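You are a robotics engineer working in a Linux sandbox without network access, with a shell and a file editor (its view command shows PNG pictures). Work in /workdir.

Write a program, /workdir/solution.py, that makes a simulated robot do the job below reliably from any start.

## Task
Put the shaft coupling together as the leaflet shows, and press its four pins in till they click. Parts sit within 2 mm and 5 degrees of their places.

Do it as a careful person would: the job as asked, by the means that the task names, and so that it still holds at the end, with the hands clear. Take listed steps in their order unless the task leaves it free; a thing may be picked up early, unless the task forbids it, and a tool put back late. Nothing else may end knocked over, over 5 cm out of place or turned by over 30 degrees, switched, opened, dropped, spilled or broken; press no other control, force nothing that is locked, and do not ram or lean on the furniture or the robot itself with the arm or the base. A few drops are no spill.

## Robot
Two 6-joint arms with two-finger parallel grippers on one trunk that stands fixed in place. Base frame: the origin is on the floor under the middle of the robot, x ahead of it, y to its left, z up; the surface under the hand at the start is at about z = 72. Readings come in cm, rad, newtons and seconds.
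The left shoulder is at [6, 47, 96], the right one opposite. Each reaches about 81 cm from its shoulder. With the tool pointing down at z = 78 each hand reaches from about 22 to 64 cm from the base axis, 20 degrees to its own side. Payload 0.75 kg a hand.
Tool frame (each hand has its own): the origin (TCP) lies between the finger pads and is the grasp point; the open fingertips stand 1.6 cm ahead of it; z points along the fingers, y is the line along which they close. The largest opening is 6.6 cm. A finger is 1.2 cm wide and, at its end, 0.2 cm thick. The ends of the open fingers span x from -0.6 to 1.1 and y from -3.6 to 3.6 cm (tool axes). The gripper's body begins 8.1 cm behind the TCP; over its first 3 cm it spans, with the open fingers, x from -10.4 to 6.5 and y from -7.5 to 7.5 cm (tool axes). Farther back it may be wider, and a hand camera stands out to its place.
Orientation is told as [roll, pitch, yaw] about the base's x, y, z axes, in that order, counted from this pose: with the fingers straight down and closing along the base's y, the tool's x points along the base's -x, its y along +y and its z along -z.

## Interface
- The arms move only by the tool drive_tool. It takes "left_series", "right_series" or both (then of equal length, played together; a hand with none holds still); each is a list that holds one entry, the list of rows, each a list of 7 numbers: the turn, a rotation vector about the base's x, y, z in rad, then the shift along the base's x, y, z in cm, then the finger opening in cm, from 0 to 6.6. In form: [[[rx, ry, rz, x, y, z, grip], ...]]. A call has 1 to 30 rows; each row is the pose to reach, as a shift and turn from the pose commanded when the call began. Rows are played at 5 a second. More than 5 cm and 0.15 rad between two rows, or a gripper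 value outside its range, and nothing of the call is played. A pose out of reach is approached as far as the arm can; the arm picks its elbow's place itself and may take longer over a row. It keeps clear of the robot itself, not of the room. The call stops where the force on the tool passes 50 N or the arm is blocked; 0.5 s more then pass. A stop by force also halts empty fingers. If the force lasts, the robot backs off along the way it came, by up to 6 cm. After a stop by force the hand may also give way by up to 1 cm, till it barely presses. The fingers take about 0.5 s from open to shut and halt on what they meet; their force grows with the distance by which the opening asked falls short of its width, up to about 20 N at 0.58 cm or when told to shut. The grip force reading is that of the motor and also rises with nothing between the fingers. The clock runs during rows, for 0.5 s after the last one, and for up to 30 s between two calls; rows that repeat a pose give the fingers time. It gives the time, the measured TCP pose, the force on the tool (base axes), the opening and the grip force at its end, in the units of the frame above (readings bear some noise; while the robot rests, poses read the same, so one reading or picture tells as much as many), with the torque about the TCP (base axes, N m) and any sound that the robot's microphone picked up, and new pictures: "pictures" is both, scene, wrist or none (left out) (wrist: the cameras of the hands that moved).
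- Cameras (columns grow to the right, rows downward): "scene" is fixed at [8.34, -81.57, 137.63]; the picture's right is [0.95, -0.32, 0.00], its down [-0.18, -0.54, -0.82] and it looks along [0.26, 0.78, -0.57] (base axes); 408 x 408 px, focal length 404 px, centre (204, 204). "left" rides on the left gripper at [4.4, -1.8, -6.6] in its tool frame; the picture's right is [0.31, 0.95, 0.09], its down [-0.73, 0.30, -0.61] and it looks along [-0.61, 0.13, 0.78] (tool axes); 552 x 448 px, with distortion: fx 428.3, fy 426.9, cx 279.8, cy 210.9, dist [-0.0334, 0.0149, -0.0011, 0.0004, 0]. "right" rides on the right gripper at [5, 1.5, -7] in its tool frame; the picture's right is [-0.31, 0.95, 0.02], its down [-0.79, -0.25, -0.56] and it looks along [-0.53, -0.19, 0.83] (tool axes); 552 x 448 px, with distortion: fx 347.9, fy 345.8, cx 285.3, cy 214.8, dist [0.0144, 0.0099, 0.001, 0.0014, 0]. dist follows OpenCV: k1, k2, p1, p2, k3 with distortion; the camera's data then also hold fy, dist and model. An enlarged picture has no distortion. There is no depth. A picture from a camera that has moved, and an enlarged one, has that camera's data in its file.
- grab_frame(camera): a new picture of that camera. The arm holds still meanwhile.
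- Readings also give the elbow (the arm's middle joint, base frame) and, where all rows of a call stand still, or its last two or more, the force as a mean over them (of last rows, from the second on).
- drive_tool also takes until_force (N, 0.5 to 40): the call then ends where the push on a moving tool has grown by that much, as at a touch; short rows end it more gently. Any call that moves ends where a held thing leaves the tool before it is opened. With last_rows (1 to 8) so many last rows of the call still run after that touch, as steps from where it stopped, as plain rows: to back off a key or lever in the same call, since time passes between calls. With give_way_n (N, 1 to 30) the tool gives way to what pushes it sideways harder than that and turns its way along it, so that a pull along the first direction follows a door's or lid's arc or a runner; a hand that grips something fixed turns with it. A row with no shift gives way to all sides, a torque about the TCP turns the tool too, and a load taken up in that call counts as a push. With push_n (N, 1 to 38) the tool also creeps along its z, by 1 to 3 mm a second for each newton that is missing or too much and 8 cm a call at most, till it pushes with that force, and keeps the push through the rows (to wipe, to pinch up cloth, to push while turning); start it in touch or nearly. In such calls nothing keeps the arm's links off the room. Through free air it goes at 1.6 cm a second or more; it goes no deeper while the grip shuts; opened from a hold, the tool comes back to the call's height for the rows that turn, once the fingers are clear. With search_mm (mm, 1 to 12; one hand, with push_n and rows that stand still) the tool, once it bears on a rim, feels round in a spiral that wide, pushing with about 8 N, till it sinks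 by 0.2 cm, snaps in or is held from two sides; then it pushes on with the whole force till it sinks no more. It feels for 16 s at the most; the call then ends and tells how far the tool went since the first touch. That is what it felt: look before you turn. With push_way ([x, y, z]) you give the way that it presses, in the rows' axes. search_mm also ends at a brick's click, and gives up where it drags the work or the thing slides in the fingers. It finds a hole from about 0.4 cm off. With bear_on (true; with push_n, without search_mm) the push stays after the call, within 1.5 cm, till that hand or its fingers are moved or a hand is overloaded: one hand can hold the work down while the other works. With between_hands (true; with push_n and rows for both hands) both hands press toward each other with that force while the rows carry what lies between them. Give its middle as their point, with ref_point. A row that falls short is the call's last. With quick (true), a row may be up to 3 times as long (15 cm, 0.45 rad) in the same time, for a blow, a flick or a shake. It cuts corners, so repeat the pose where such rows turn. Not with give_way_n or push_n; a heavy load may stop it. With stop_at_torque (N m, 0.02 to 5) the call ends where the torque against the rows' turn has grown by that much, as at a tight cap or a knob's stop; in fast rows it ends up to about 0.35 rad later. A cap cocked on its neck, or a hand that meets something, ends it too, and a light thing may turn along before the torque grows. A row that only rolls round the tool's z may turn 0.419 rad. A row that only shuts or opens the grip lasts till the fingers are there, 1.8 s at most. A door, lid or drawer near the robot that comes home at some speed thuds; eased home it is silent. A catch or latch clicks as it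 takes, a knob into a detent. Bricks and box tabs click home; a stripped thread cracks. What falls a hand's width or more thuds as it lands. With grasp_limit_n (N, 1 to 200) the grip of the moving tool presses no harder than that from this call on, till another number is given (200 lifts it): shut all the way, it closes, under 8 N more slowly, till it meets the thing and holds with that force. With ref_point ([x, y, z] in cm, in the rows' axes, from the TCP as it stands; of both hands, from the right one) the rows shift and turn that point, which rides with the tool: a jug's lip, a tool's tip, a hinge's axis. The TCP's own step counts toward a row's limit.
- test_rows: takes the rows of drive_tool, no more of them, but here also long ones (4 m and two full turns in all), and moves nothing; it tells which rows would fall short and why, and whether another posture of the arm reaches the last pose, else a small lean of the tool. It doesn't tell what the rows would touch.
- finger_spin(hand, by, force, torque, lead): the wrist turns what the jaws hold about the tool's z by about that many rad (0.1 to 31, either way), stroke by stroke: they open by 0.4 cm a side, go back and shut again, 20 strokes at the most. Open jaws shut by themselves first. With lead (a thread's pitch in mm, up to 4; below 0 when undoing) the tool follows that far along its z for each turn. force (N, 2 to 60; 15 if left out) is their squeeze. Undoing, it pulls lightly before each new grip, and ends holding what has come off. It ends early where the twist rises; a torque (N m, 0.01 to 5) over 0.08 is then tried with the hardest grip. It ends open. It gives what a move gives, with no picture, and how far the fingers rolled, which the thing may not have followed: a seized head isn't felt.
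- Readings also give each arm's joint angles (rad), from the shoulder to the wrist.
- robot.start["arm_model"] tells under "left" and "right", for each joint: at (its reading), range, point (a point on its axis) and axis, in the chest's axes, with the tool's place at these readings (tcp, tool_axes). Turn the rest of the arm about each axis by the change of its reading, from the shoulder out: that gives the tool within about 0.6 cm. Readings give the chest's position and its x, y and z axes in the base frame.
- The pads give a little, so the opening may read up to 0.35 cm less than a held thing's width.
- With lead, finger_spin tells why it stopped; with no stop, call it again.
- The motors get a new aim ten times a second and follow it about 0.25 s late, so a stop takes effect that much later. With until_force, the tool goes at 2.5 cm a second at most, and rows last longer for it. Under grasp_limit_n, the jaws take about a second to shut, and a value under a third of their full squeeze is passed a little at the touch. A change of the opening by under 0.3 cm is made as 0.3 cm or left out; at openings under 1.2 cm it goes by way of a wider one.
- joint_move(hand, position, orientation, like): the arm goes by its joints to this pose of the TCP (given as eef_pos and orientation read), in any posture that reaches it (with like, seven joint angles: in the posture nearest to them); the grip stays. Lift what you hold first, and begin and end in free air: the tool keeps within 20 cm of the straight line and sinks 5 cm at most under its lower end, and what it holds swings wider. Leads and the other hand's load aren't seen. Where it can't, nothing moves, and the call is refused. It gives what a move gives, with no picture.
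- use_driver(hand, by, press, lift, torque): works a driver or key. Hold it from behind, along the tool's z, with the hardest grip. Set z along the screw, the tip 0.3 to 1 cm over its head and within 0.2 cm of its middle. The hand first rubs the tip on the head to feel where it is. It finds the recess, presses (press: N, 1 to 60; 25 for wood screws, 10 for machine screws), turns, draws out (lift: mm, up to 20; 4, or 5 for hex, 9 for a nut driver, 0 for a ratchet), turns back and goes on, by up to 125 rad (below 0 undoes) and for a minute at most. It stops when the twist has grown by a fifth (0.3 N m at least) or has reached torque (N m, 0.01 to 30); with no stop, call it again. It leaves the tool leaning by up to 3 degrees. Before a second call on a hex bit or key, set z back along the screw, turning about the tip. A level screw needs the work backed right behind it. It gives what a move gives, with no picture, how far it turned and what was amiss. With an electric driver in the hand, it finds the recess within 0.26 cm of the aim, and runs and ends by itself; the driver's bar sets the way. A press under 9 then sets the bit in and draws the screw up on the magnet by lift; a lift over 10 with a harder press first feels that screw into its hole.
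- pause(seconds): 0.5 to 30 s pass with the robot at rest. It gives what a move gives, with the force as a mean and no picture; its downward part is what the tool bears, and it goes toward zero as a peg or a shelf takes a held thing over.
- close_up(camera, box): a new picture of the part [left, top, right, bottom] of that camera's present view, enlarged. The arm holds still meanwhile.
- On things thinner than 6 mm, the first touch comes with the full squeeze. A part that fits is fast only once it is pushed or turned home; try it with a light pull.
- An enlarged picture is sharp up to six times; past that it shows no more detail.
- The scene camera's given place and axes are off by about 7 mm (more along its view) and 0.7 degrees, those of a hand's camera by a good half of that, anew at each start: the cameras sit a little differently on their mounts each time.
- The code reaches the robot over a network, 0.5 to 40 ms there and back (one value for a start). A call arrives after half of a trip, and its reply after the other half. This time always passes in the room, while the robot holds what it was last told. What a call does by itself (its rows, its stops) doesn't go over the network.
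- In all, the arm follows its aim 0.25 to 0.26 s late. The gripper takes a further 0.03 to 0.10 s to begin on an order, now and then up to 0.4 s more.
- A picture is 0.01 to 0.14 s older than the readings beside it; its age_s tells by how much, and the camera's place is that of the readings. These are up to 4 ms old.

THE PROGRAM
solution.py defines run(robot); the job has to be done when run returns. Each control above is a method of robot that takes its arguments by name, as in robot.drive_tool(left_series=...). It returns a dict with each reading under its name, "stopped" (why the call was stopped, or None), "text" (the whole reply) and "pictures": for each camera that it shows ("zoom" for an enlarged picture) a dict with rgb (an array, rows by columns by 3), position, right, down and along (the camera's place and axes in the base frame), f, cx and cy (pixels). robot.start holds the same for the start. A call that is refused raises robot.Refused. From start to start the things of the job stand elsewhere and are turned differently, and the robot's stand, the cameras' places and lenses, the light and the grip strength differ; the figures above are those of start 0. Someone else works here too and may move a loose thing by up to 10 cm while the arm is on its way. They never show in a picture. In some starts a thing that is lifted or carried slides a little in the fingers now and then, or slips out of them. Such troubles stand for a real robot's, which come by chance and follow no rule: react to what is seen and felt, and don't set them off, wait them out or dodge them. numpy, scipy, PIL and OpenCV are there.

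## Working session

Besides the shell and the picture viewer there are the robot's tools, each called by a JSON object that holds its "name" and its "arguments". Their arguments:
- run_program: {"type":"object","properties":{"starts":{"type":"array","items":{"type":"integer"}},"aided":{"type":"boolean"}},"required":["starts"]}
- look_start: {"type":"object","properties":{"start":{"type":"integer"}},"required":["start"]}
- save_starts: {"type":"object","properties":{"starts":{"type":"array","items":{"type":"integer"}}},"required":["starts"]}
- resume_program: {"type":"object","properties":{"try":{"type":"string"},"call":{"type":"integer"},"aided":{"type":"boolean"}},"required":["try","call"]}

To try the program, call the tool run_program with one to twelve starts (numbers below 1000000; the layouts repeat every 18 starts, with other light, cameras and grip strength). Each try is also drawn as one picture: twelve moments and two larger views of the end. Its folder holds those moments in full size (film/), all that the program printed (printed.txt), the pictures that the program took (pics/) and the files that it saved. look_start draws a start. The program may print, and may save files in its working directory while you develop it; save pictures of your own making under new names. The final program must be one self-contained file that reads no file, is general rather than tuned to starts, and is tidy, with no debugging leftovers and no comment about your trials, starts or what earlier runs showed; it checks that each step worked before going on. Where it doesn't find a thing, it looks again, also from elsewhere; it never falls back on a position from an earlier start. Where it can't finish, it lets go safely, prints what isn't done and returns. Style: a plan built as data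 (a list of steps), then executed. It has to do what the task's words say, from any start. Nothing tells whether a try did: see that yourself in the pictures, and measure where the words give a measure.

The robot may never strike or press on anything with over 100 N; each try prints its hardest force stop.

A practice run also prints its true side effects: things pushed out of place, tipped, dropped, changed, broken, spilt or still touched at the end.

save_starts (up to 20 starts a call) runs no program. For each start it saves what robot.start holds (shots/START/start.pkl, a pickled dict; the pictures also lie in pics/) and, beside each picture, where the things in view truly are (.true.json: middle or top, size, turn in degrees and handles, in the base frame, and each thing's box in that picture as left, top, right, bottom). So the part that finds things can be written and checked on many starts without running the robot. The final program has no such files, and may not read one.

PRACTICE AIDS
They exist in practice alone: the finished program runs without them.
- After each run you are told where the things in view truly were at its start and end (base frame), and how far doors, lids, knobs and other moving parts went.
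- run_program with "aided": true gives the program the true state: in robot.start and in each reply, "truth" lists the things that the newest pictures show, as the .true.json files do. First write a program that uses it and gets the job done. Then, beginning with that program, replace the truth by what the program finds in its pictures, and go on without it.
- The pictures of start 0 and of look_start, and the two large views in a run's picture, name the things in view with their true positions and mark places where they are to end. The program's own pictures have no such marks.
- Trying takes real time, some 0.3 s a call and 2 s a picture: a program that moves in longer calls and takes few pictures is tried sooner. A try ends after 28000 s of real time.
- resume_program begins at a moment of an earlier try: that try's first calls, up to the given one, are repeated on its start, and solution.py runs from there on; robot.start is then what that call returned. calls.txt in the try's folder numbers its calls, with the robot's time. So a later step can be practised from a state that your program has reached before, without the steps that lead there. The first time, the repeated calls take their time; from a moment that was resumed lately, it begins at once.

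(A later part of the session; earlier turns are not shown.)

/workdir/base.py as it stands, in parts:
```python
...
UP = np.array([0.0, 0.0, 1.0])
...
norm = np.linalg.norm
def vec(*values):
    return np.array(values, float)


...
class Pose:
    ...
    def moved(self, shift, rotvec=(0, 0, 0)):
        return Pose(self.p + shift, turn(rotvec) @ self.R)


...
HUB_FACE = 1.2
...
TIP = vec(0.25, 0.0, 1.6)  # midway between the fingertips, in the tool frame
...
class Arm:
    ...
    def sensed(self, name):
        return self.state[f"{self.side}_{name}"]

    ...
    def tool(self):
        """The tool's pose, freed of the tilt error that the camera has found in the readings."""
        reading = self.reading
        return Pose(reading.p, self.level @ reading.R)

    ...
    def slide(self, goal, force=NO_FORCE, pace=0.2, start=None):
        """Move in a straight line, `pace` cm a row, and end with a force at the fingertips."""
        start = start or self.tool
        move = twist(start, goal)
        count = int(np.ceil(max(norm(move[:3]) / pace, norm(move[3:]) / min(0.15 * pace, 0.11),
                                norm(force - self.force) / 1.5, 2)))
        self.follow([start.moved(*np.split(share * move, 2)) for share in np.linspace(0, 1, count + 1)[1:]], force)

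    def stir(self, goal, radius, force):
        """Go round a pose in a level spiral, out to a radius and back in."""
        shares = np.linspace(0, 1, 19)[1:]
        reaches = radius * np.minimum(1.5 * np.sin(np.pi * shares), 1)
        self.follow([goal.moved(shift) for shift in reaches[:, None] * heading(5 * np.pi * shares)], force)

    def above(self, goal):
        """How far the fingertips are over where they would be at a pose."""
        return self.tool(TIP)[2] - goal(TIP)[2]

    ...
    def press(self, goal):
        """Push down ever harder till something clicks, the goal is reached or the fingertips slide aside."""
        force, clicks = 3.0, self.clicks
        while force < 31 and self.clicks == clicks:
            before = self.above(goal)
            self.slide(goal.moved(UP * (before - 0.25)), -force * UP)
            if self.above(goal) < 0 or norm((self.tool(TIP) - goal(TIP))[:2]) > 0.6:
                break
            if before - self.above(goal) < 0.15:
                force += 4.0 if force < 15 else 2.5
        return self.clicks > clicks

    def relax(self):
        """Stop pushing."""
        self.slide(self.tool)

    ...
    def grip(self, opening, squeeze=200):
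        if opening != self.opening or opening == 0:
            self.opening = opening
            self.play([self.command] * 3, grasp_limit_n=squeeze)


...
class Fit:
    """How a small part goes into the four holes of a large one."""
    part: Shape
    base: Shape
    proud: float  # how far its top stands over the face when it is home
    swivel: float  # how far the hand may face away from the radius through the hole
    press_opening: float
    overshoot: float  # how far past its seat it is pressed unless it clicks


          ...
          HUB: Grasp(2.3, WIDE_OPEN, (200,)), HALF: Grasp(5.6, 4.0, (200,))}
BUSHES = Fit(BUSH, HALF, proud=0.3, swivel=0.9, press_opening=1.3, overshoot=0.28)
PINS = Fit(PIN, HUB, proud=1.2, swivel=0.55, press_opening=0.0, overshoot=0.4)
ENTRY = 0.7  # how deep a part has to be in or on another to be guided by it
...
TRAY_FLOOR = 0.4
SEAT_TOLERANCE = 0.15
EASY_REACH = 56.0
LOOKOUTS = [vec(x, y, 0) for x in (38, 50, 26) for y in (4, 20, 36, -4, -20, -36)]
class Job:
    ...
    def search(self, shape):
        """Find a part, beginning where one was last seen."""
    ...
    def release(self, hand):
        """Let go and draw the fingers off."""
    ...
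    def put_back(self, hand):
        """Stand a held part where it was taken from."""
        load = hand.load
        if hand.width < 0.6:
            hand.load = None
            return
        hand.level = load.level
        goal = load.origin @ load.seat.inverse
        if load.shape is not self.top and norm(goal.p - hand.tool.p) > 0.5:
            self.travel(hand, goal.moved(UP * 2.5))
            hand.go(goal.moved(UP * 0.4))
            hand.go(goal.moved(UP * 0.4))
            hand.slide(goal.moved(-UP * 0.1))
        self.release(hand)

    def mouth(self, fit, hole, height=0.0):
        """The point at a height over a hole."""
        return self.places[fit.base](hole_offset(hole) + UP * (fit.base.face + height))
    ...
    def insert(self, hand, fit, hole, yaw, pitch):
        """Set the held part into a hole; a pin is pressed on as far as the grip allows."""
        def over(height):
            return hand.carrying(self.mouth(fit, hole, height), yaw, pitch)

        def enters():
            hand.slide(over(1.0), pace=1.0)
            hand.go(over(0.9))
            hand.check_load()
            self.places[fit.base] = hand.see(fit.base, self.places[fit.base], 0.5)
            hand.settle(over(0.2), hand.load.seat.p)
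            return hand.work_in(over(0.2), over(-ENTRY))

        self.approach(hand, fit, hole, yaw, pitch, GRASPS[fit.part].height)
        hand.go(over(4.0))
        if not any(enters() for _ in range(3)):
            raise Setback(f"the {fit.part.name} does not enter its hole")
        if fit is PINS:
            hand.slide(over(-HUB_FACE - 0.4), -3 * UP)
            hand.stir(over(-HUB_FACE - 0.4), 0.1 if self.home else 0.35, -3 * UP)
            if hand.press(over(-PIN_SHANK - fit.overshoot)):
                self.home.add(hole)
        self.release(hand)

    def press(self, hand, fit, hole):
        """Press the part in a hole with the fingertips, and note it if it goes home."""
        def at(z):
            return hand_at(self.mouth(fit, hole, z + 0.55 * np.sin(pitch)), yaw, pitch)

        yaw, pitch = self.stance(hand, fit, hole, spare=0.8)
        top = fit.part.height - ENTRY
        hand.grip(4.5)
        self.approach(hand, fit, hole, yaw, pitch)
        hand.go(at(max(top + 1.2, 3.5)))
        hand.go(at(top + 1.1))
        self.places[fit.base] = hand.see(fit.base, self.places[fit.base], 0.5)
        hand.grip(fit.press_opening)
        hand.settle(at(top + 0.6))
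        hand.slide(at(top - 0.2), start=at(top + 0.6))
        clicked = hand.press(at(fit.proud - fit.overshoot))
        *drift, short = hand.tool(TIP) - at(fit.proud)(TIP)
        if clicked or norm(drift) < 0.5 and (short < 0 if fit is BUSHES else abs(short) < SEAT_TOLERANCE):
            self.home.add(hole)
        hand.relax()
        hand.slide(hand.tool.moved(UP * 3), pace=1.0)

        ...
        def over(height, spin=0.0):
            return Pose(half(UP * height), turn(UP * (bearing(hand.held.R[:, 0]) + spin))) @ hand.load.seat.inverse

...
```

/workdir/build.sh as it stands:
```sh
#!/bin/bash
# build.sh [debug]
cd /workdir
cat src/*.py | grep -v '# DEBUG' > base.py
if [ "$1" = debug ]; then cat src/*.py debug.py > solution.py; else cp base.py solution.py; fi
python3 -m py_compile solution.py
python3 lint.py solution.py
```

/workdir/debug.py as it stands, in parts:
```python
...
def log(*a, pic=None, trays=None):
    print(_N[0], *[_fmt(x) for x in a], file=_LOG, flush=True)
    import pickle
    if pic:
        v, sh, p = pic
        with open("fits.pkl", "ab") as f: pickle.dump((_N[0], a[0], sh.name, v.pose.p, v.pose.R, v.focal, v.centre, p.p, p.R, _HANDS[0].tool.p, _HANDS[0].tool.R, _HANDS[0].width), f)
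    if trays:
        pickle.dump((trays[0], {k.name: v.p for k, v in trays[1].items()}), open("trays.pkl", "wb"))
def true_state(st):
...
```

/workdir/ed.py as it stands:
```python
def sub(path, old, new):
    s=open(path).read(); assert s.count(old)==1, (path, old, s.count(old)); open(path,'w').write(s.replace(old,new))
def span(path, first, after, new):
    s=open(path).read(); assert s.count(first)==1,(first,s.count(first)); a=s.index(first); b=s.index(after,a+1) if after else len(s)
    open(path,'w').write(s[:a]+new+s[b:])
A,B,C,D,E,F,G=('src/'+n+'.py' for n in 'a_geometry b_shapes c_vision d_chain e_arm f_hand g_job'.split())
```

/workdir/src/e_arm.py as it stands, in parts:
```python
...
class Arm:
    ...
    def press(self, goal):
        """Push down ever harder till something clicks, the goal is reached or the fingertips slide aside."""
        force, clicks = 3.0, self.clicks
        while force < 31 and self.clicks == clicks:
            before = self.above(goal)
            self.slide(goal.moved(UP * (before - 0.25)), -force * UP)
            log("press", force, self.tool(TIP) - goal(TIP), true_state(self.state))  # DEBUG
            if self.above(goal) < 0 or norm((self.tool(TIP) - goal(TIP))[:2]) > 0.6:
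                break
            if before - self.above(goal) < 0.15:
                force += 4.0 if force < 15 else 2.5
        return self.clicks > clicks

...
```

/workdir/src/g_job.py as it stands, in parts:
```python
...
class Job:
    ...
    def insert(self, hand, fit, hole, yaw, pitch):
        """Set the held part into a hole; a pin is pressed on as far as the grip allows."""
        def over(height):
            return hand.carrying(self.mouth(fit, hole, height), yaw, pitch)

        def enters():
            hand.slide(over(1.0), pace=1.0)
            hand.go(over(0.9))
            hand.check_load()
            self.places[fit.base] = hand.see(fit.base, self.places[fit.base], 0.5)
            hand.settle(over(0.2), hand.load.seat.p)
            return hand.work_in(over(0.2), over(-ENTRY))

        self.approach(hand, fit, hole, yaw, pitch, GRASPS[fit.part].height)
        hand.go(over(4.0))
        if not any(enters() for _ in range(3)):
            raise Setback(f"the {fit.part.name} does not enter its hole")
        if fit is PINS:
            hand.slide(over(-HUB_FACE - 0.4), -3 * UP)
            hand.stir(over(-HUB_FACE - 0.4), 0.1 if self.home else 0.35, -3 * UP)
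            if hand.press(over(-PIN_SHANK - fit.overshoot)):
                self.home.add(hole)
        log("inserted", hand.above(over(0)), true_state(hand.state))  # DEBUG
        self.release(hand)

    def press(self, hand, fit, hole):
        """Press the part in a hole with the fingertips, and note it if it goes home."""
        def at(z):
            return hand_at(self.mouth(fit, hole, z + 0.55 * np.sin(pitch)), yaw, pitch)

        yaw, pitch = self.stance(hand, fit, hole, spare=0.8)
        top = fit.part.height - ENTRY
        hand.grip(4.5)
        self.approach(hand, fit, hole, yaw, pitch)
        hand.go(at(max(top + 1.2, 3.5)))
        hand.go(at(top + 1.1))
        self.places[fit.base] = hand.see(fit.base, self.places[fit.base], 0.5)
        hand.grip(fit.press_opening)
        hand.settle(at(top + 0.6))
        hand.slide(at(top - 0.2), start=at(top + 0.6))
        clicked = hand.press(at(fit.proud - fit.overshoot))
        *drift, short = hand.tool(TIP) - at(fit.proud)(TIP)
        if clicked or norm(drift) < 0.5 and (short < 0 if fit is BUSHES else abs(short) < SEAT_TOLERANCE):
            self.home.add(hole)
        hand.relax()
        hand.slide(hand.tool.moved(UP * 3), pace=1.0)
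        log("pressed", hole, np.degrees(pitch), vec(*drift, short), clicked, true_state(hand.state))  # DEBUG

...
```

{"name": "run_program", "arguments": {"starts": [0,13,6], "aided": true}}

```text
start 0: the program ran to its end; ended at 1093 s after 943 calls; force stops 0; side effects: none; picture: runs/022_start0/film.png
truly, at the start (base frame, cm): coupling half middle [32.0, -2.9, 75.8], turned -50.0 degrees; coupling hub middle [37.3, -22.1, 74.4], turned -140.0 degrees; rubber bush middle [24.4, -18.1, 73.3], turned 38.0 degrees; rubber bush middle [27.0, -24.7, 73.3], turned -86.0 degrees; rubber bush middle [27.9, -28.9, 73.3], turned 54.0 degrees; rubber bush middle [28.6, -33.5, 73.3], turned 22.0 degrees; coupling pin middle [32.7, 30.0, 74.4], turned 12.0 degrees; coupling pin middle [34.9, 22.3, 74.4], turned -179.0 degrees; coupling pin middle [43.2, 30.0, 74.4], turned 86.0 degrees; coupling pin middle [45.9, 23.9, 74.4], turned 94.0 degrees; coupling pin tray middle [39.6, 26.4, 73.0], turned -80.0 degrees; flapped carton near flap middle [59.3, 5.7, 81.4], turned to 186.0 degrees (shut 0.0, open 186.0); coupling bush tray middle [32.2, -25.7, 72.7], turned -78.0 degrees; shaft coupling leaflet middle [61.1, -27.6, 85.3], turned -92.0 degrees; steel sleeve middle [65.0, 37.4, 79.0], turned 101.0 degrees; steel sleeve middle [67.3, 35.8, 79.5], turned 48.0 degrees
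truly, at the end (base frame, cm): coupling half middle [34.0, -1.1, 75.8], turned -52.0 degrees; coupling hub middle [34.0, -1.1, 78.9], turned -142.0 degrees; coupling pin middle [37.5, -1.5, 77.3], turned 8.0 degrees; coupling pin middle [33.6, -4.6, 77.4], turned 153.0 degrees; coupling pin middle [30.5, -0.7, 77.3], turned 82.0 degrees; coupling pin middle [34.4, 2.4, 77.3], turned 66.0 degrees; coupling bush tray middle [32.2, -25.7, 72.7], turned -78.0 degrees; flapped carton near flap middle [59.3, 5.7, 81.4], turned to 186.0 degrees (shut 0.0, open 186.0); coupling pin tray middle [39.6, 26.4, 73.0], turned -80.0 degrees; shaft coupling leaflet middle [61.1, -27.6, 85.3], turned -92.0 degrees; steel sleeve middle [65.0, 37.4, 79.0], turned 101.0 degrees; steel sleeve middle [67.3, 35.8, 79.5], turned 48.0 degrees; crumpled plastic bag middle [74.6, 2.6, 84.2]; flapped carton middle [74.2, 4.0, 77.0], turned -97.0 degrees
truly, parts that move: flapped carton near flap turns from 0 (shut) to 186 (open) degrees: 186 at the start, 186 to 186 on the way, 186 at the end
Not done: press the pins in till they click; take the hands away
T half[34.0, -1.1, 75.8]/-52/0; hub r0.0 z+0.0 t0 y0; bush r3.5 z+0.0 t0; bush r3.5 z+0.0 t0; bush r3.5 z+0.0 t0; bush r3.5 z+0.0 t0; pin r3.5 z+0.0 t0; pin r3.5 z+0.1 t0; pin r3.5 z+0.0 t0; pin r3.5 z+0.0 t0
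calls 942 real 2369 cpu 25

start 13: the program ran to its end; ended at 912 s after 777 calls; force stops 1, the hardest at 50 N; side effects: none; picture: runs/022_start13/film.png
truly, at the start (base frame, cm): coupling half middle [47.1, -15.3, 75.9], turned -12.0 degrees; coupling hub middle [43.6, 8.0, 74.5], turned -30.0 degrees; rubber bush middle [33.5, 18.4, 73.4], turned 39.0 degrees; rubber bush middle [34.5, 10.7, 73.4], turned 116.0 degrees; rubber bush middle [33.0, 6.6, 73.4], turned -31.0 degrees; rubber bush middle [34.2, 3.0, 73.4], turned 105.0 degrees; coupling pin middle [31.9, -37.5, 74.5], turned -77.0 degrees; coupling pin middle [32.9, -45.5, 74.5], turned -148.0 degrees; coupling pin middle [41.2, -36.5, 74.5], turned -72.0 degrees; coupling pin middle [42.5, -46.1, 74.5], turned 150.0 degrees; coupling bush tray middle [40.6, 9.3, 72.8], turned -88.0 degrees; coupling pin tray middle [38.6, -43.0, 73.1], turned -90.0 degrees; flapped carton near flap middle [64.3, -9.2, 81.4], turned to 186.0 degrees (shut 0.0, open 186.0); shaft coupling leaflet middle [65.8, -43.2, 85.3], turned -90.0 degrees; steel sleeve middle [64.2, 17.5, 78.7], turned 46.0 degrees; rusty steel sleeve middle [67.4, 16.6, 81.3], turned -159.0 degrees
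truly, at the end (base frame, cm): coupling half middle [31.7, -9.5, 75.9], turned -23.0 degrees; coupling hub middle [31.7, -9.5, 79.0], turned -23.0 degrees; rubber bush middle [28.4, -10.8, 76.0], turned -22.0 degrees; rubber bush middle [32.9, -12.7, 76.0], turned 97.0 degrees; rubber bush middle [30.4, -6.2, 76.1], turned 97.0 degrees; coupling pin middle [28.4, -10.8, 77.4], turned -50.0 degrees; coupling pin middle [30.4, -6.2, 77.4], turned -68.0 degrees; coupling pin middle [33.0, -12.7, 77.3], turned -1.0 degrees; coupling pin middle [34.9, -8.2, 77.4], turned -163.0 degrees; coupling pin tray middle [38.6, -43.0, 73.1], turned -90.0 degrees; shaft coupling leaflet middle [65.8, -43.2, 85.3], turned -90.0 degrees; coupling bush tray middle [40.6, 9.3, 72.8], turned -88.0 degrees
truly, parts that move: flapped carton near flap turns from 0 (shut) to 186 (open) degrees: 186 at the start, 186 to 186 on the way, 186 at the end
press the bushes home: stopped in row 3 (right hand): the held thing left the tool; the commanded pose is now the measured one
press the bushes home: stopped in row 3 (right hand): the force on the tool passed its limit at 50 N (the readings are from after the stop); the commanded pose is now the measured one
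clicks 4 time 912.1
T half[31.7, -9.5, 75.9]/-23/0; hub r0.0 z-0.0 t1 y0; bush r3.5 z-0.1 t1; bush r3.4 z-0.1 t0; bush r3.5 z-0.1 t0; bush r3.5 z-0.0 t1; pin r3.5 z+0.0 t0; pin r3.5 z+0.0 t0; pin r3.5 z-0.1 t0; pin r3.5 z+0.0 t0
calls 777 real 1430 cpu 23

start 6: the program ran to its end; ended at 771 s after 652 calls; force stops 0; side effects: none; picture: runs/022_start6/film.png
truly, at the start (base frame, cm): coupling half middle [49.9, -8.1, 76.2], turned -56.0 degrees; coupling hub middle [55.5, -36.9, 74.8], turned 38.0 degrees; rubber bush middle [43.0, -27.3, 73.7], turned 67.0 degrees; rubber bush middle [45.6, -34.0, 73.7], turned -48.0 degrees; rubber bush middle [43.8, -38.9, 73.7], turned -147.0 degrees; rubber bush middle [43.5, -44.1, 73.7], turned 38.0 degrees; coupling pin middle [45.1, 21.5, 74.8], turned -160.0 degrees; coupling pin middle [45.3, 11.9, 74.8], turned -138.0 degrees; coupling pin middle [54.8, 23.6, 74.8], turned 85.0 degrees; coupling pin middle [55.1, 13.9, 74.8], turned -144.0 degrees; coupling bush tray middle [50.9, -35.7, 73.1], turned -90.0 degrees; coupling pin tray middle [51.6, 17.0, 73.4], turned -81.0 degrees; flapped carton near flap middle [73.1, 1.1, 83.7], turned to 170.2 degrees (shut 0.0, open 186.0); shaft coupling leaflet middle [77.9, -32.6, 85.6], turned -84.0 degrees
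truly, at the end (base frame, cm): coupling half middle [39.9, -1.7, 76.2], turned -59.0 degrees; coupling hub middle [39.9, -1.7, 79.2], turned 120.0 degrees; rubber bush middle [36.5, -0.9, 76.3], turned -32.0 degrees; coupling pin middle [43.3, -2.6, 77.7], turned 171.0 degrees; coupling pin middle [36.5, -0.8, 77.6], turned -146.0 degrees; coupling pin middle [40.7, 1.7, 77.6], turned 163.0 degrees; coupling bush tray middle [50.9, -35.7, 73.1], turned -90.0 degrees; coupling pin tray middle [51.6, 17.0, 73.4], turned -81.0 degrees
truly, parts that move: flapped carton near flap turns from 0 (shut) to 186 (open) degrees: 170.2 at the start, 170.2 to 170.2 on the way, 170.2 at the end; flapped carton left flap turns from 0 (shut) to 130 (open) degrees: 125.7 at the start, 125.7 to 125.7 on the way, 125.7 at the end; flapped carton right flap turns from 0 (shut) to 178 (open) degrees: 171.8 at the start, 171.8 to 171.8 on the way, 171.8 at the end
set bush 1 into the coupling half: the bush is not where it was
clicks 4 time 770.8
T half[39.9, -1.7, 76.2]/-59/0; hub r0.0 z-0.1 t0 y-1; bush r3.5 z-0.1 t0; bush r3.5 z-0.1 t0; bush r3.4 z-0.1 t0; bush r3.5 z-0.1 t0; pin r3.5 z+0.0 t0; pin r3.5 z-0.1 t0; pin r3.5 z-0.1 t0
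calls 652 real 1466 cpu 19
```

```bash
cd /workdir && cat > ev.sh <<'EOF'
#!/bin/bash
# ev.sh run pattern [from] [to]
awk -v a=${3:-0} -v b=${4:-99999} '$1>=a && $1<=b' runs/$1/log.txt | grep -E "$2" | sed -E 's/; bush r3\.[3-7] z[-+]0\.[01] t[0-2]//g; s/; pin r3\.[3-7] z[-+]0\.[01] t[0-2]/;P/g; s/; hub r0\.[01] z[-+]0\.[01] t[01] y/;H/; s/T half\[([-0-9.]+), ([-0-9.]+), [0-9.]+\]/T \1,\2/; s/coupling //; s/  +/ /g; s/\[ /[/g; s/ \]/]/g' | cut -c1-160
EOF
chmod +x ev.sh; ./ev.sh 022_start0 "work in|inserted|pressed|heard|hub turn|hub short|hub on|refused|SETBACK" | head -70
```

```text
76 work in 0.10 [0.13 0.03 0.3] T 32.0,-2.9/-50/0; bush r3.5 z+1.3 t3
77 work in 0.20 [0.09 -0.01 0.06] T 32.0,-2.9/-50/0; bush r3.4 z+1.1 t5
77 inserted -0.64 T 32.0,-2.9/-50/0; bush r3.4 z+1.1 t5
97 joint_move refused
121 work in 0.10 [-0.12 -0.13 0.12] T 32.0,-2.9/-50/0; bush r3.5 z+1.2 t6; bush r3.5 z+1.1 t5
121 inserted -0.58 T 32.0,-2.9/-50/0; bush r3.5 z+1.2 t6; bush r3.5 z+1.1 t5
156 work in 0.10 [0.01 -0.02 0.16] T 32.0,-2.9/-51/0; bush r3.4 z+1.2 t6; bush r3.5 z+1.2 t7; bush r3.4 z+1.1 t5
157 work in 0.20 [0.08 0.03 -0.02] T 32.1,-2.8/-51/0; bush r3.4 z+1.2 t6; bush r3.6 z+1.0 t7; bush r3.4 z+1.1 t5
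157 inserted -0.72 T 32.1,-2.8/-51/0; bush r3.4 z+1.2 t6; bush r3.6 z+1.0 t7; bush r3.4 z+1.1 t5
193 work in 0.10 [0.12 0.13 0.17] T 32.1,-2.8/-51/0; bush r3.4 z+1.2 t6; bush r3.6 z+1.0 t7; bush r3.5 z+1.1 t9; bush r3.4 z+1.1 t5
194 work in 0.20 [-0.02 -0.09 0.03] T 32.0,-3.1/-51/0; bush r3.4 z+1.2 t6; bush r3.6 z+1.0 t7; bush r3.4 z+1.0 t10; bush r3.4 z+1.1 t5
194 inserted -0.67 T 32.0,-3.1/-51/0; bush r3.4 z+1.2 t6; bush r3.6 z+1.0 t7; bush r3.4 z+1.0 t10; bush r3.4 z+1.1 t5
221 pressed 0 0.00 [0.21 -0.28 -0.33] False T 32.1,-3.2/-52/0; bush r3.6 z+1.0 t7; bush r3.4 z+1.0 t10; bush r3.4 z+1.1 t5
242 pressed 1 0.00 [0.13 -0.25 -0.42] False T 32.1,-3.3/-52/0; bush r3.5 z+1.0 t7; bush r3.4 z+1.0 t10
262 pressed 2 0.00 [0.12 -0.29 -0.37] False T 32.0,-3.5/-51/0; bush r3.4 z+1.0 t10
284 pressed 3 0.00 [0.09 -0.2 -0.36] False T 32.2,-3.4/-51/0
284 ===== put the hub on the shaft, its holes over the bushes
314 work in 0.10 [-0.02 -0.09 -0.13] T 32.2,-3.4/-51/0; hub r0.0 z+1.8 t0 y0
316 hub turn 0.14 T 32.2,-3.4/-51/0; hub r0.1 z+0.2 t0 y0
317 work in 0.15 [0.08 -0.01 0.08] T 32.2,-3.4/-51/0;H1
318 hub short 0.00 T 32.3,-3.2/-51/0;H1
322 hub on half [0.08 0.15 4.93] 1.08 T 32.3,-3.2/-51/0;H1
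356 work in 0.10 [-0.01 0.11 -0.25] T 32.2,-3.2/-51/0;H1; pin r3.4 z+1.8 t2
369 heard snap
369 inserted -2.77 T 32.3,-3.2/-50/0;H0;P
404 work in 0.10 [-0.01 0.01 -0.28] T 32.3,-3.2/-50/0;H0; pin r3.4 z+1.8 t0;P
413 heard snap
413 inserted -2.86 T 32.3,-3.2/-50/0;H0;P;P
448 work in 0.10 [0.02 0.02 -0.11] T 32.3,-3.2/-50/0;H0;P;P; pin r3.6 z+2.0 t1
462 inserted -2.70 T 32.3,-3.3/-50/0;H0;P;P;P
463 heard snap
508 work in 0.10 [-0.01 0.03 -0.09] T 32.3,-3.3/-50/0;H0;P;P;P; pin r3.6 z+2.1 t0
523 inserted -2.69 T 32.4,-3.4/-50/0;H1;P;P;P;P
524 heard snap
559 pressed 1 0.00 [0.13 -0.14 -0.22] False T 32.4,-3.3/-50/0;H0;P;P;P;P
587 pressed 2 0.00 [0. -0.18 -0.2] False T 32.5,-3.3/-50/0;H1;P;P;P;P
619 pressed 1 0.00 [0.19 -0.19 -0.21] False T 32.7,-3.0/-50/0;H1;P;P;P;P
645 pressed 2 0.00 [0.14 -0.12 -0.23] False T 32.8,-2.8/-50/0;H0;P;P;P;P
675 pressed 1 0.00 [0.13 -0.12 -0.26] False T 33.0,-2.4/-51/0;H0;P;P;P;P
701 pressed 2 0.00 [0.17 -0.11 -0.23] False T 33.1,-2.2/-51/0;H0;P;P;P;P
733 pressed 1 0.00 [0.14 -0.13 -0.26] False T 33.2,-2.1/-52/0;H1;P;P;P;P
761 pressed 2 0.00 [0.07 -0.11 -0.21] False T 33.3,-2.1/-52/0;H1;P;P;P;P
792 pressed 1 0.00 [0.16 -0.08 -0.23] False T 33.4,-2.0/-52/0;H1;P;P;P;P
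819 pressed 2 0.00 [0.15 -0.22 -0.23] False T 33.5,-1.7/-52/0;H0;P;P;P;P
852 pressed 1 0.00 [0.18 -0.07 -0.23] False T 33.6,-1.6/-52/0;H0;P;P;P;P
880 pressed 2 0.00 [0.12 -0.23 -0.23] False T 33.6,-1.5/-52/0;H0;P;P;P;P
914 pressed 1 0.00 [0.21 -0.08 -0.24] False T 33.8,-1.3/-52/0;H0;P;P;P;P
942 pressed 2 0.00 [0.23 -0.07 -0.22] False T 34.0,-1.1/-52/0;H0;P;P;P;P
```

```bash
cd /workdir && ./ev.sh 022_start13 "work in|inserted|pressed|heard|hub turn|hub short|hub on |refused|SETBACK|filled" 0 460 | head -50; ./ev.sh 022_start0 "press " 448 462
```

```text
64 filled [] T 31.8,-9.5/-21/0
97 work in 0.10 [-0.03 -0. 0.2] T 31.8,-9.5/-21/0; bush r3.5 z+1.2 t2
98 work in 0.20 [-0.02 0.05 0.14] T 31.8,-9.5/-21/0; bush r3.5 z+1.2 t2
98 inserted -0.56 T 31.8,-9.5/-21/0; bush r3.5 z+1.2 t2
106 filled [3] T 31.8,-9.5/-21/0; bush r3.5 z+1.2 t2
134 work in 0.10 [0.07 -0.08 0.38] T 31.8,-9.5/-21/0; bush r3.4 z+1.3 t1; bush r3.5 z+1.2 t2
135 work in 0.20 [-0.06 -0.16 0.14] T 31.8,-9.5/-22/0; bush r3.5 z+1.2 t3; bush r3.4 z+1.2 t2
135 inserted -0.56 T 31.8,-9.5/-22/0; bush r3.5 z+1.2 t3; bush r3.4 z+1.2 t2
143 filled [2 3] T 31.8,-9.5/-22/0; bush r3.5 z+1.2 t3; bush r3.4 z+1.2 t2
172 work in 0.10 [-0.04 -0.04 0.17] T 31.8,-9.5/-22/0; bush r3.5 z+1.2 t3; bush r3.4 z+1.2 t2; bush r3.4 z+1.3 t0
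173 work in 0.20 [0.05 -0.07 0.06] T 31.8,-9.5/-22/0; bush r3.5 z+1.2 t3; bush r3.5 z+1.2 t2; bush r3.5 z+1.3 t1
173 inserted -0.64 T 31.8,-9.5/-22/0; bush r3.5 z+1.2 t3; bush r3.5 z+1.2 t2; bush r3.5 z+1.3 t1
181 filled [0 2 3] T 31.8,-9.5/-22/0; bush r3.5 z+1.2 t3; bush r3.5 z+1.2 t2; bush r3.4 z+1.3 t1
206 work in 0.10 [-0.09 0.04 0.12] T 31.8,-9.5/-22/0; bush r3.5 z+1.2 t3; bush r3.5 z+1.2 t2; bush r3.4 z+1.3 t1; bush r3.6 z+1.3 t2
206 inserted -0.58 T 31.8,-9.5/-22/0; bush r3.5 z+1.2 t3; bush r3.5 z+1.2 t2; bush r3.4 z+1.3 t1; bush r3.6 z+1.3 t2
216 filled [0 1 2 3] T 31.8,-9.5/-22/0; bush r3.5 z+1.2 t3; bush r3.5 z+1.2 t2; bush r3.4 z+1.3 t1; bush r3.6 z+1.0 t18
239 pressed 0 0.00 [0.02 -0.02 -0.28] False T 31.8,-9.5/-22/0; bush r3.5 z+1.2 t3; bush r3.5 z+1.2 t2; bush r3.6 z+1.0 t18
264 SETBACK stopped in row 3 (right hand): the held thing left the tool; the commanded pose is now the measured one T 31.8,-9.5/-22/0; bush r3.5 z+1.2 t3; bush 
269 filled [0 1 2 3] T 31.8,-9.5/-22/0; bush r3.5 z+1.2 t3; bush r3.5 z+1.2 t2; bush r3.6 z+0.6 t12
292 pressed 1 0.00 [0.06 0.07 0.33] False T 31.7,-9.5/-23/0; bush r3.5 z+1.2 t3; bush r3.5 z+1.2 t2; bush r3.5 z+0.5 t11
317 SETBACK stopped in row 3 (right hand): the force on the tool passed its limit at 50 N (the readings are from after the stop); the commanded pose is now the 
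322 filled [0 1 2 3] T 31.7,-9.5/-23/0; bush r3.5 z+1.2 t2; bush r3.5 z+0.5 t11
346 pressed 1 0.00 [0.14 0.06 0.27] False T 31.7,-9.5/-23/0; bush r3.5 z+1.2 t2; bush r3.5 z+0.4 t10
365 pressed 2 0.00 [-0.11 -0.08 -0.33] False T 31.7,-9.5/-23/0; bush r3.5 z+1.2 t2; bush r3.5 z+0.4 t10
389 pressed 3 0.00 [-0.14 -0.1 -0.37] False T 31.7,-9.5/-23/0; bush r3.5 z+0.4 t10
394 filled [0 1 2 3] T 31.7,-9.5/-23/0; bush r3.5 z+0.4 t10
416 pressed 1 0.00 [-0.02 0.04 -0.33] False T 31.7,-9.5/-23/0; bush r3.5 z-0.0 t7
416 ===== put the hub on the shaft, its holes over the bushes
447 work in 0.10 [-0.09 0.11 -0.37] T 31.7,-9.5/-23/0; hub r0.1 z+1.6 t2 y0; bush r3.5 z-0.0 t7
449 hub turn 0.68 T 31.7,-9.4/-23/0;H0; bush r3.5 z-0.0 t7
450 work in 0.15 [-0.02 0.03 0.23] T 31.7,-9.4/-23/0;H0; bush r3.5 z-0.0 t7
451 work in end [0.01 -0.05 0.19] T 31.7,-9.5/-23/0; hub r0.0 z-0.0 t2 y1; bush r3.5 z-0.0 t7
452 hub short 0.06 T 31.7,-9.5/-23/0;H1; bush r3.5 z-0.0 t6
456 hub on half [0.01 -0.11 5.03] 1.28 T 31.7,-9.5/-23/0;H1; bush r3.5 z-0.0 t6
451 press 3.00 [0.14 -0.07 1.55] T 32.3,-3.3/-50/0;H0;P;P; pin r3.5 z+1.1 t1
452 press 7.00 [0.15 -0.08 1.5] T 32.3,-3.3/-50/0;H0;P;P; pin r3.5 z+1.1 t0
453 press 11.00 [0.14 -0.06 1.36] T 32.3,-3.3/-50/0;H0;P;P; pin r3.5 z+1.0 t1
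454 press 15.00 [0.14 -0.08 1.34] T 32.3,-3.3/-50/0;H0;P;P; pin r3.5 z+1.0 t1
455 press 17.50 [0.16 -0.07 1.] T 32.3,-3.3/-50/0;H0;P;P; pin r3.5 z+0.6 t0
456 press 17.50 [0.15 -0.05 0.73] T 32.3,-3.3/-50/0;H0;P;P; pin r3.5 z+0.3 t0
457 press 17.50 [0.15 -0.05 0.73] T 32.3,-3.3/-50/0;H0;P;P; pin r3.5 z+0.3 t0
458 press 20.00 [0.16 -0.05 0.7] T 32.3,-3.3/-50/0;H0;P;P; pin r3.5 z+0.3 t1
459 press 22.50 [0.16 -0.05 0.7] T 32.3,-3.3/-50/0;H0;P;P; pin r3.5 z+0.3 t1
460 press 25.00 [0.17 -0.06 0.68] T 32.3,-3.3/-50/0;H0;P;P; pin r3.5 z+0.3 t1
461 press 27.50 [0.19 -0.07 0.61] T 32.3,-3.3/-50/0;H0;P;P; pin r3.5 z+0.2 t1
462 press 30.00 [0.16 -0.05 0.5] T 32.3,-3.3/-50/0;H0;P;P;P
```

```bash
cd /workdir && cat > prof.py <<'EOF'
import sys,re
for run in sys.argv[1:]:
    rows=[]
    for l in open(f'runs/{run}/log.txt'):
        w=l.split()
        if len(w)>2 and w[1]=='press':
            kind='pin' if ' hub r' in l else 'bush'
            h=float(re.search(r'\[(.*?)\]',l).group(1).split()[-1])
            rows.append((float(w[2]),h,sorted((float(a),int(b)) for a,b in re.findall(kind+r' r[\d.]+ z([-+\d.]+) t(\d+)',l)),kind))
        elif rows and w[1]!='heard':
            first,last=rows[0][2],rows[-1][2]
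            rest=list(last); 
            keep=[]
            f=list(first)
            for x in last:
                m=[y for y in f if abs(y[0]-x[0])<0.11]
                if m and len(keep)<len(last)-1: keep.append(x); f.remove(min(m,key=lambda y:abs(y[1]-x[1])))
            out=[]
            for F,h,s,kind in rows:
                s=list(s)
                for x in keep:
                    if len(s)>1: s.remove(min(s,key=lambda y:abs(y[0]-x[0])*10+abs(y[1]-x[1])))
                out.append(f"{F:.0f}:{s[0][0]:.1f}t{s[0][1]}" if s else '?')
            print(run[4:],w[0],kind,' '.join(out)); rows=[]
EOF
python3 prof.py 022_start0 022_start13 022_start6 | grep -v "pin 3:0.[01]" | grep -v "pin 3:-0"
```

```text
start0 221 bush 3:1.0t1 7:1.0t1 11:1.0t1 15:0.8t1 15:0.7t1 18:0.3t1 18:-0.1t1
start0 242 bush 3:1.0t0 7:0.8t1 7:0.8t1 11:0.8t1 15:0.4t1 15:0.0t1 15:-0.2t1
start0 262 bush 3:1.0t2 7:0.8t1 7:0.8t0 11:0.6t1 11:0.4t1 11:0.3t1 15:0.0t0
start0 284 bush 3:0.9t11 7:0.8t8 7:0.8t8 11:0.7t5 15:0.4t1 15:0.2t1 15:-0.2t1
start0 369 pin 3:1.3t0 7:1.2t1 11:1.1t1 15:1.0t1 18:0.9t0 20:0.8t1 22:0.4t1 22:0.2t1 22:0.2t1 25:0.1t1 28:0.1t1
start0 413 pin 3:1.3t1 7:1.2t1 11:1.1t1 15:1.0t0 18:1.0t1 20:0.9t1 22:0.1t0
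start0 462 pin 3:1.1t1 7:1.1t0 11:1.0t1 15:1.0t1 18:0.6t0 18:0.3t0 18:0.3t0 20:0.3t1 22:0.3t1 25:0.3t1 28:0.2t1 30:0.1t2
start0 523 pin 3:1.1t0 3:1.1t0 7:1.1t0 11:1.1t0 15:0.9t0 15:0.9t0 18:0.8t0 20:0.4t0 20:0.3t0 22:0.3t0 25:0.3t0 28:0.2t0 30:0.1t1
start13 239 bush 3:1.1t0 7:1.1t0 11:1.1t0 15:1.0t0 18:0.9t0 20:0.9t0 22:0.9t0 25:0.7t1 28:0.4t1 28:0.1t1 28:-0.2t1
start13 264 bush 3:1.0t19 7:1.0t19 11:1.0t19 15:0.8t23 15:0.7t23 18:0.7t25 20:0.7t25 22:0.7t25 25:0.6t25 28:0.4t17 30:0.3t17
start13 292 bush 3:1.2t3 3:1.2t3 7:1.2t3 11:1.2t3 15:1.2t3 18:1.2t3 20:1.3t3 22:1.2t3 25:1.2t3 28:1.2t3 30:1.3t3
start13 317 bush 3:1.1t1 7:1.1t1 11:1.1t0 15:0.9t1 15:0.9t1 18:0.9t0 20:0.9t0 22:0.7t0 25:0.5t0 25:0.2t0
start13 346 bush 3:1.2t2 3:1.2t2 7:1.2t2 11:1.2t2 15:1.2t2 18:1.3t2 20:1.2t2 22:1.2t2 25:1.2t2 28:1.2t2 30:1.3t2
start13 365 bush 3:1.2t2 3:1.2t2 3:1.2t2 7:1.2t2 11:1.2t2 15:1.2t2
start13 389 bush 3:1.1t1 7:1.1t1 11:1.1t1 15:0.9t1 15:0.9t1 18:0.8t1 20:0.8t1 22:0.6t1 25:0.2t0 25:-0.1t0
start13 416 bush 3:0.4t9 3:0.4t9 7:0.4t9 11:0.4t10 15:0.4t13 18:0.3t17 20:0.2t17 22:0.2t16 25:0.1t16 25:-0.0t14
start13 498 pin 3:1.1t0 7:1.0t1 11:0.9t1 15:0.9t1 15:0.9t0 15:0.8t0 15:0.8t2 18:0.5t1
start13 549 pin 3:1.6t1 7:1.6t1 11:1.4t2 11:1.4t1 15:1.4t2 15:1.3t3 15:1.0t2 15:1.0t2 15:0.9t1 15:0.9t2
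start13 607 pin 3:1.6t0 7:1.3t2 7:1.3t2 11:1.2t3 11:1.0t4 15:1.0t4 15:1.0t4 15:1.0t4 15:0.9t4 18:0.9t4 20:0.9t4 22:0.9t4 25:1.0t4
start13 654 pin 3:1.0t4 7:1.3t1 11:1.0t4 11:1.0t4 15:1.0t4 15:1.0t4 15:1.0t4 15:1.0t3 15:1.0t3 18:1.0t3 20:1.0t3
start13 684 pin 3:0.5t0 3:0.5t0 3:0.5t0 3:0.5t0 7:0.3t0 7:0.3t1 11:0.2t0 15:0.0t0
start13 704 pin 3:1.0t0 3:1.0t0 3:1.0t2 7:1.0t4 11:0.9t2 15:0.9t2 18:0.8t1 20:0.0t1
start13 723 pin 3:0.9t0 3:0.9t0 3:0.9t0 7:0.9t1 11:0.9t1 15:0.5t1 15:0.0t0
start13 748 pin 3:1.0t3 3:1.0t3 3:1.0t1 7:1.0t4 11:0.9t5 15:0.9t6 18:0.9t6 20:0.9t7 22:0.8t7 25:0.8t6 28:0.8t6 30:0.8t7
start13 775 pin 3:0.9t5 3:0.9t5 3:0.9t5 7:0.9t6 11:0.9t6 15:0.9t5 18:0.8t5 20:0.8t4 22:0.0t0
start6 237 bush 3:1.1t0 7:1.0t1 11:0.9t1 15:0.9t0 18:0.5t0 18:0.1t0 18:-0.2t0 18:-0.2t0 20:-0.2t0 22:-0.2t0
start6 261 bush 3:1.0t1 7:1.0t1 11:0.9t0 15:0.9t1 18:0.7t0 18:0.7t0 20:0.2t0 20:0.1t0 22:-0.1t0
start6 284 bush 3:1.0t3 7:1.0t3 11:0.9t1 15:0.6t0 15:0.3t1 15:0.1t1 15:-0.1t0 15:-0.1t0 18:-0.1t0
start6 305 bush 3:1.0t6 7:0.9t1 11:0.9t1 15:0.8t1 18:0.6t1 18:0.4t1 20:0.0t1 20:-0.1t0
start6 395 pin 3:1.2t1 7:1.1t1 11:1.0t1 15:1.0t1 18:1.0t0 18:1.0t0 20:1.0t1 22:0.9t2 22:0.9t2 25:0.9t2 28:0.9t3 28:0.9t3
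start6 444 pin 3:1.6t3 7:1.6t2 11:1.3t0 11:1.3t1 15:1.2t1 18:1.2t2 20:1.2t2 22:1.2t3 22:1.2t3 25:1.1t4 28:1.0t5 30:1.0t5
start6 500 pin 3:1.1t2 3:1.1t2 7:1.1t2 11:1.0t3 15:1.0t2 15:1.0t2 15:1.0t2 18:0.9t1 18:1.0t2 18:1.0t2 20:1.0t3 22:1.0t4 25:1.0t4 28:1.0t4 30:1.0t4
start6 552 pin 3:1.6t3 7:1.6t3 11:1.3t2 11:1.3t1 15:1.0t1 15:0.9t2 15:0.9t2 15:0.9t3 18:0.9t2 20:0.9t2 22:0.9t2 25:0.9t2 28:0.9t2 30:0.8t3
start6 585 pin 3:1.1t4 7:1.0t1 7:1.0t2 11:1.0t0 15:0.9t1 18:0.9t1 20:0.9t1 22:0.8t2 25:-0.1t2
start6 607 pin 3:0.9t3 3:0.9t3 3:0.9t3 7:0.9t3 11:0.9t3 15:0.8t2 18:0.8t1 20:0.3t3 20:-0.1t1
start6 628 pin 3:1.1t1 3:1.1t1 3:1.0t3 7:1.0t3 11:1.0t0 15:0.9t0 18:0.9t0 20:-0.1t1
start6 650 pin 3:1.1t0 3:1.1t0 7:1.0t1 11:1.0t1 15:0.9t2 18:0.9t2 20:0.0t2
```

```bash
cd /workdir && ./ev.sh 022_start6 "work in|inserted|hub turn|hub short|hub on h|refused|SETBACK|filled|took|load" 0 420 | head -50
```

```text
45 took half 1.74 [0.24 -0.04 7.11] [0. -0. -1.]
57 filled [] T 40.7,-3.1/-59/0
68 SETBACK the bush is not where it was T 40.7,-3.1/-59/0
72 filled [] T 40.7,-3.1/-59/0
86 took bush 1.89 [0.2 -0.01 2.7] [-0.02 0. -1.]
94 load bush 0.82 [0.07 -0. 2.52] [-0.01 0. -1.] 1.87
99 work in 0.10 [-0. 0.01 0.06] T 40.7,-3.1/-59/0; bush r3.5 z+1.2 t1
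99 inserted -0.64 T 40.7,-3.1/-59/0; bush r3.5 z+1.2 t1
107 filled [1] T 40.7,-3.1/-59/0; bush r3.5 z+1.2 t1
121 took bush 1.84 [0.17 -0.01 2.67] [0. 0. -1.]
129 load bush 0.75 [0.28 -0.02 2.56] [-0.01 0.02 -1.] 1.84
133 work in 0.10 [-0.01 0.07 0.33] T 40.7,-3.1/-59/0; bush r3.5 z+1.2 t2; bush r3.5 z+1.2 t1
134 work in 0.20 [0.01 0.06 0.25] T 40.8,-3.1/-59/0; bush r3.4 z+1.2 t3; bush r3.5 z+1.2 t1
135 work in 0.30 [0.01 0.05 0.2] T 40.8,-3.1/-59/0; bush r3.4 z+1.2 t3; bush r3.5 z+1.2 t1
136 work in end [0.03 0.02 0.02] T 40.8,-3.1/-59/0; bush r3.5 z+1.1 t3; bush r3.4 z+1.2 t1
136 inserted -0.68 T 40.8,-3.1/-59/0; bush r3.5 z+1.1 t3; bush r3.4 z+1.2 t1
144 filled [0 1] T 40.8,-3.1/-59/0; bush r3.5 z+1.1 t3; bush r3.4 z+1.2 t1
158 took bush 1.87 [0.24 0.01 2.73] [0. 0. -1.]
166 load bush 0.78 [0.14 0. 2.59] [0.01 -0. -1.] 1.87
171 work in 0.10 [0.05 0.02 0.28] T 40.8,-3.1/-59/0; bush r3.4 z+1.2 t3; bush r3.5 z+1.1 t3; bush r3.4 z+1.2 t1
172 work in 0.20 [-0.02 -0.08 0.13] T 40.8,-3.2/-59/0; bush r3.5 z+1.1 t4; bush r3.4 z+1.1 t3; bush r3.5 z+1.2 t1
172 inserted -0.57 T 40.8,-3.2/-59/0; bush r3.5 z+1.1 t4; bush r3.4 z+1.1 t3; bush r3.5 z+1.2 t1
180 filled [0 1 2] T 40.7,-3.2/-58/0; bush r3.4 z+1.1 t3; bush r3.5 z+1.1 t3; bush r3.5 z+1.2 t1
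195 took bush 1.86 [0.25 0.04 2.69] [0. -0. -1.]
203 load bush 0.80 [0.35 0.01 2.72] [-0. -0. -1.] 1.86
206 work in 0.10 [0.03 0.04 0.22] T 40.7,-3.2/-58/0; bush r3.5 z+1.2 t6; bush r3.4 z+1.1 t3; bush r3.5 z+1.1 t3; bush r3.5 z+1.2 t1
207 work in 0.20 [0.04 0.05 0.11] T 40.7,-3.2/-58/0; bush r3.5 z+1.2 t8; bush r3.4 z+1.1 t3; bush r3.5 z+1.1 t3; bush r3.5 z+1.2 t1
207 inserted -0.59 T 40.7,-3.2/-58/0; bush r3.5 z+1.2 t8; bush r3.4 z+1.1 t3; bush r3.5 z+1.1 t3; bush r3.5 z+1.2 t1
215 filled [0 1 2 3] T 40.7,-3.2/-58/0; bush r3.5 z+1.2 t8; bush r3.4 z+1.1 t3; bush r3.5 z+1.1 t3; bush r3.5 z+1.2 t1
324 took hub 3.70 [0.25 0.01 3.97] [0. 0. -1.]
325 load hub 0.72 [0.27 -0. 3.87] [0. 0. -1.] 3.70
331 load hub 0.73 [0.26 0. 3.87] [0.01 -0. -1.] 3.70
335 work in 0.10 [-0.21 -0.21 -0.39] T 40.8,-3.2/-58/0; hub r0.1 z+1.5 t5 y6
337 load hub 0.77 [0.05 -0.02 3.87] [0.08 0.01 -1.] 3.65
337 hub turn 6.46 T 40.9,-3.1/-58/0; hub r0.1 z+1.2 t4 y6
339 load hub 0.76 [0.07 -0.01 3.86] [0.08 0.01 -1.] 3.65
339 hub turn -0.12 T 40.9,-3.1/-58/0; hub r0.1 z+0.3 t0 y0
340 work in 0.15 [0.06 0.08 0.06] T 40.9,-3.1/-58/0;H0
341 hub short -0.09 T 40.9,-3.1/-58/0;H0
345 hub on half [0.03 0.12 4.86] -0.15 T 40.9,-3.1/-58/0;H0
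350 filled [] T 40.9,-3.1/-58/0;H0
366 took pin 1.46 [1.25 0. 4.9] [-0.28 -0. -0.96]
374 load pin 0.80 [1.05 -0.06 4.82] [-0.26 0.02 -0.96] 1.46
381 work in 0.10 [-0.11 0.13 -0.26] T 40.9,-3.1/-58/0;H0; pin r3.4 z+1.9 t3
395 inserted -3.25 T 40.3,-2.6/-62/0;H0; pin r3.5 z+0.9 t3
403 filled [3] T 40.2,-2.5/-62/0;H1; pin r3.6 z+1.0 t3
418 took pin 1.46 [1.14 0.08 4.96] [-0.24 -0. -0.97]
```

```bash
cd /workdir && python3 - <<'EOF'
from ed import *
span(G,'''        if fit is PINS:
            hand.slide(over(-HUB_FACE''','''        log("inserted"''','''        if fit is PINS:
            hand.slide(over(-HUB_FACE - 0.4), -3 * UP)
            hand.stir(over(-HUB_FACE - 0.4), 0.3, -3 * UP)
        else:
            hand.stir(over(-ENTRY), 0.12, -3 * UP)
            log("stirred", hand.above(over(0)), true_state(hand.state))  # DEBUG
            hand.grip(0, 12)
            log("squeezed", hand.width, hand.above(over(0)), true_state(hand.state))  # DEBUG
        hand.slide(over(-fit.grip_depth), -6 * UP)
        log("pushed", hand.above(over(0)), true_state(hand.state))  # DEBUG
        hand.stir(over(-fit.grip_depth), 0.1, -8 * UP)
''')
sub(G,'''    swivel: float''','''    grip_depth: float  # how deep the fingers set it in before they let go
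    swivel: float''')
sub(G,'proud=0.3,','proud=0.3, grip_depth=0.7,')
sub(G,'proud=1.2,','proud=1.2, grip_depth=1.8,')
sub(G,'''        self.release(hand)

    def press(''','''        self.release(hand)
        log("released", true_state(hand.state))  # DEBUG

    def press(''')
sub(G,'; a pin is pressed on as far as the grip allows.',', as deep as the grip can push it.')
span(G,'''        clicked = hand.press(at(''','''        log("pressed"''','''        clicks = hand.clicks
        *drift, short = hand.press(at(fit.proud - fit.overshoot)) - UP * fit.overshoot
        hand.slide(hand.tool.moved(UP * 3), pace=1.0)
        if hand.clicks > clicks or norm(drift) < 0.5 and -0.8 < short < -0.1:
            self.home.add(hole)
''')
sub(G,'vec(*drift, short), clicked,','vec(*drift, short), hand.clicks - clicks,')
sub(G,'SEAT_TOLERANCE = 0.15\n','')
sub(E,'''        return self.clicks > clicks
''','''        miss = self.tool(TIP) - goal(TIP)
        self.relax()
        return miss
''')
sub(E,'''log("press", force, self.tool(TIP) - goal(TIP),''','''log("press", force, self.tool(TIP) - goal(TIP), "F", self.sensed("force"),''')
EOF
./build.sh debug
```

```text
(no output)
```

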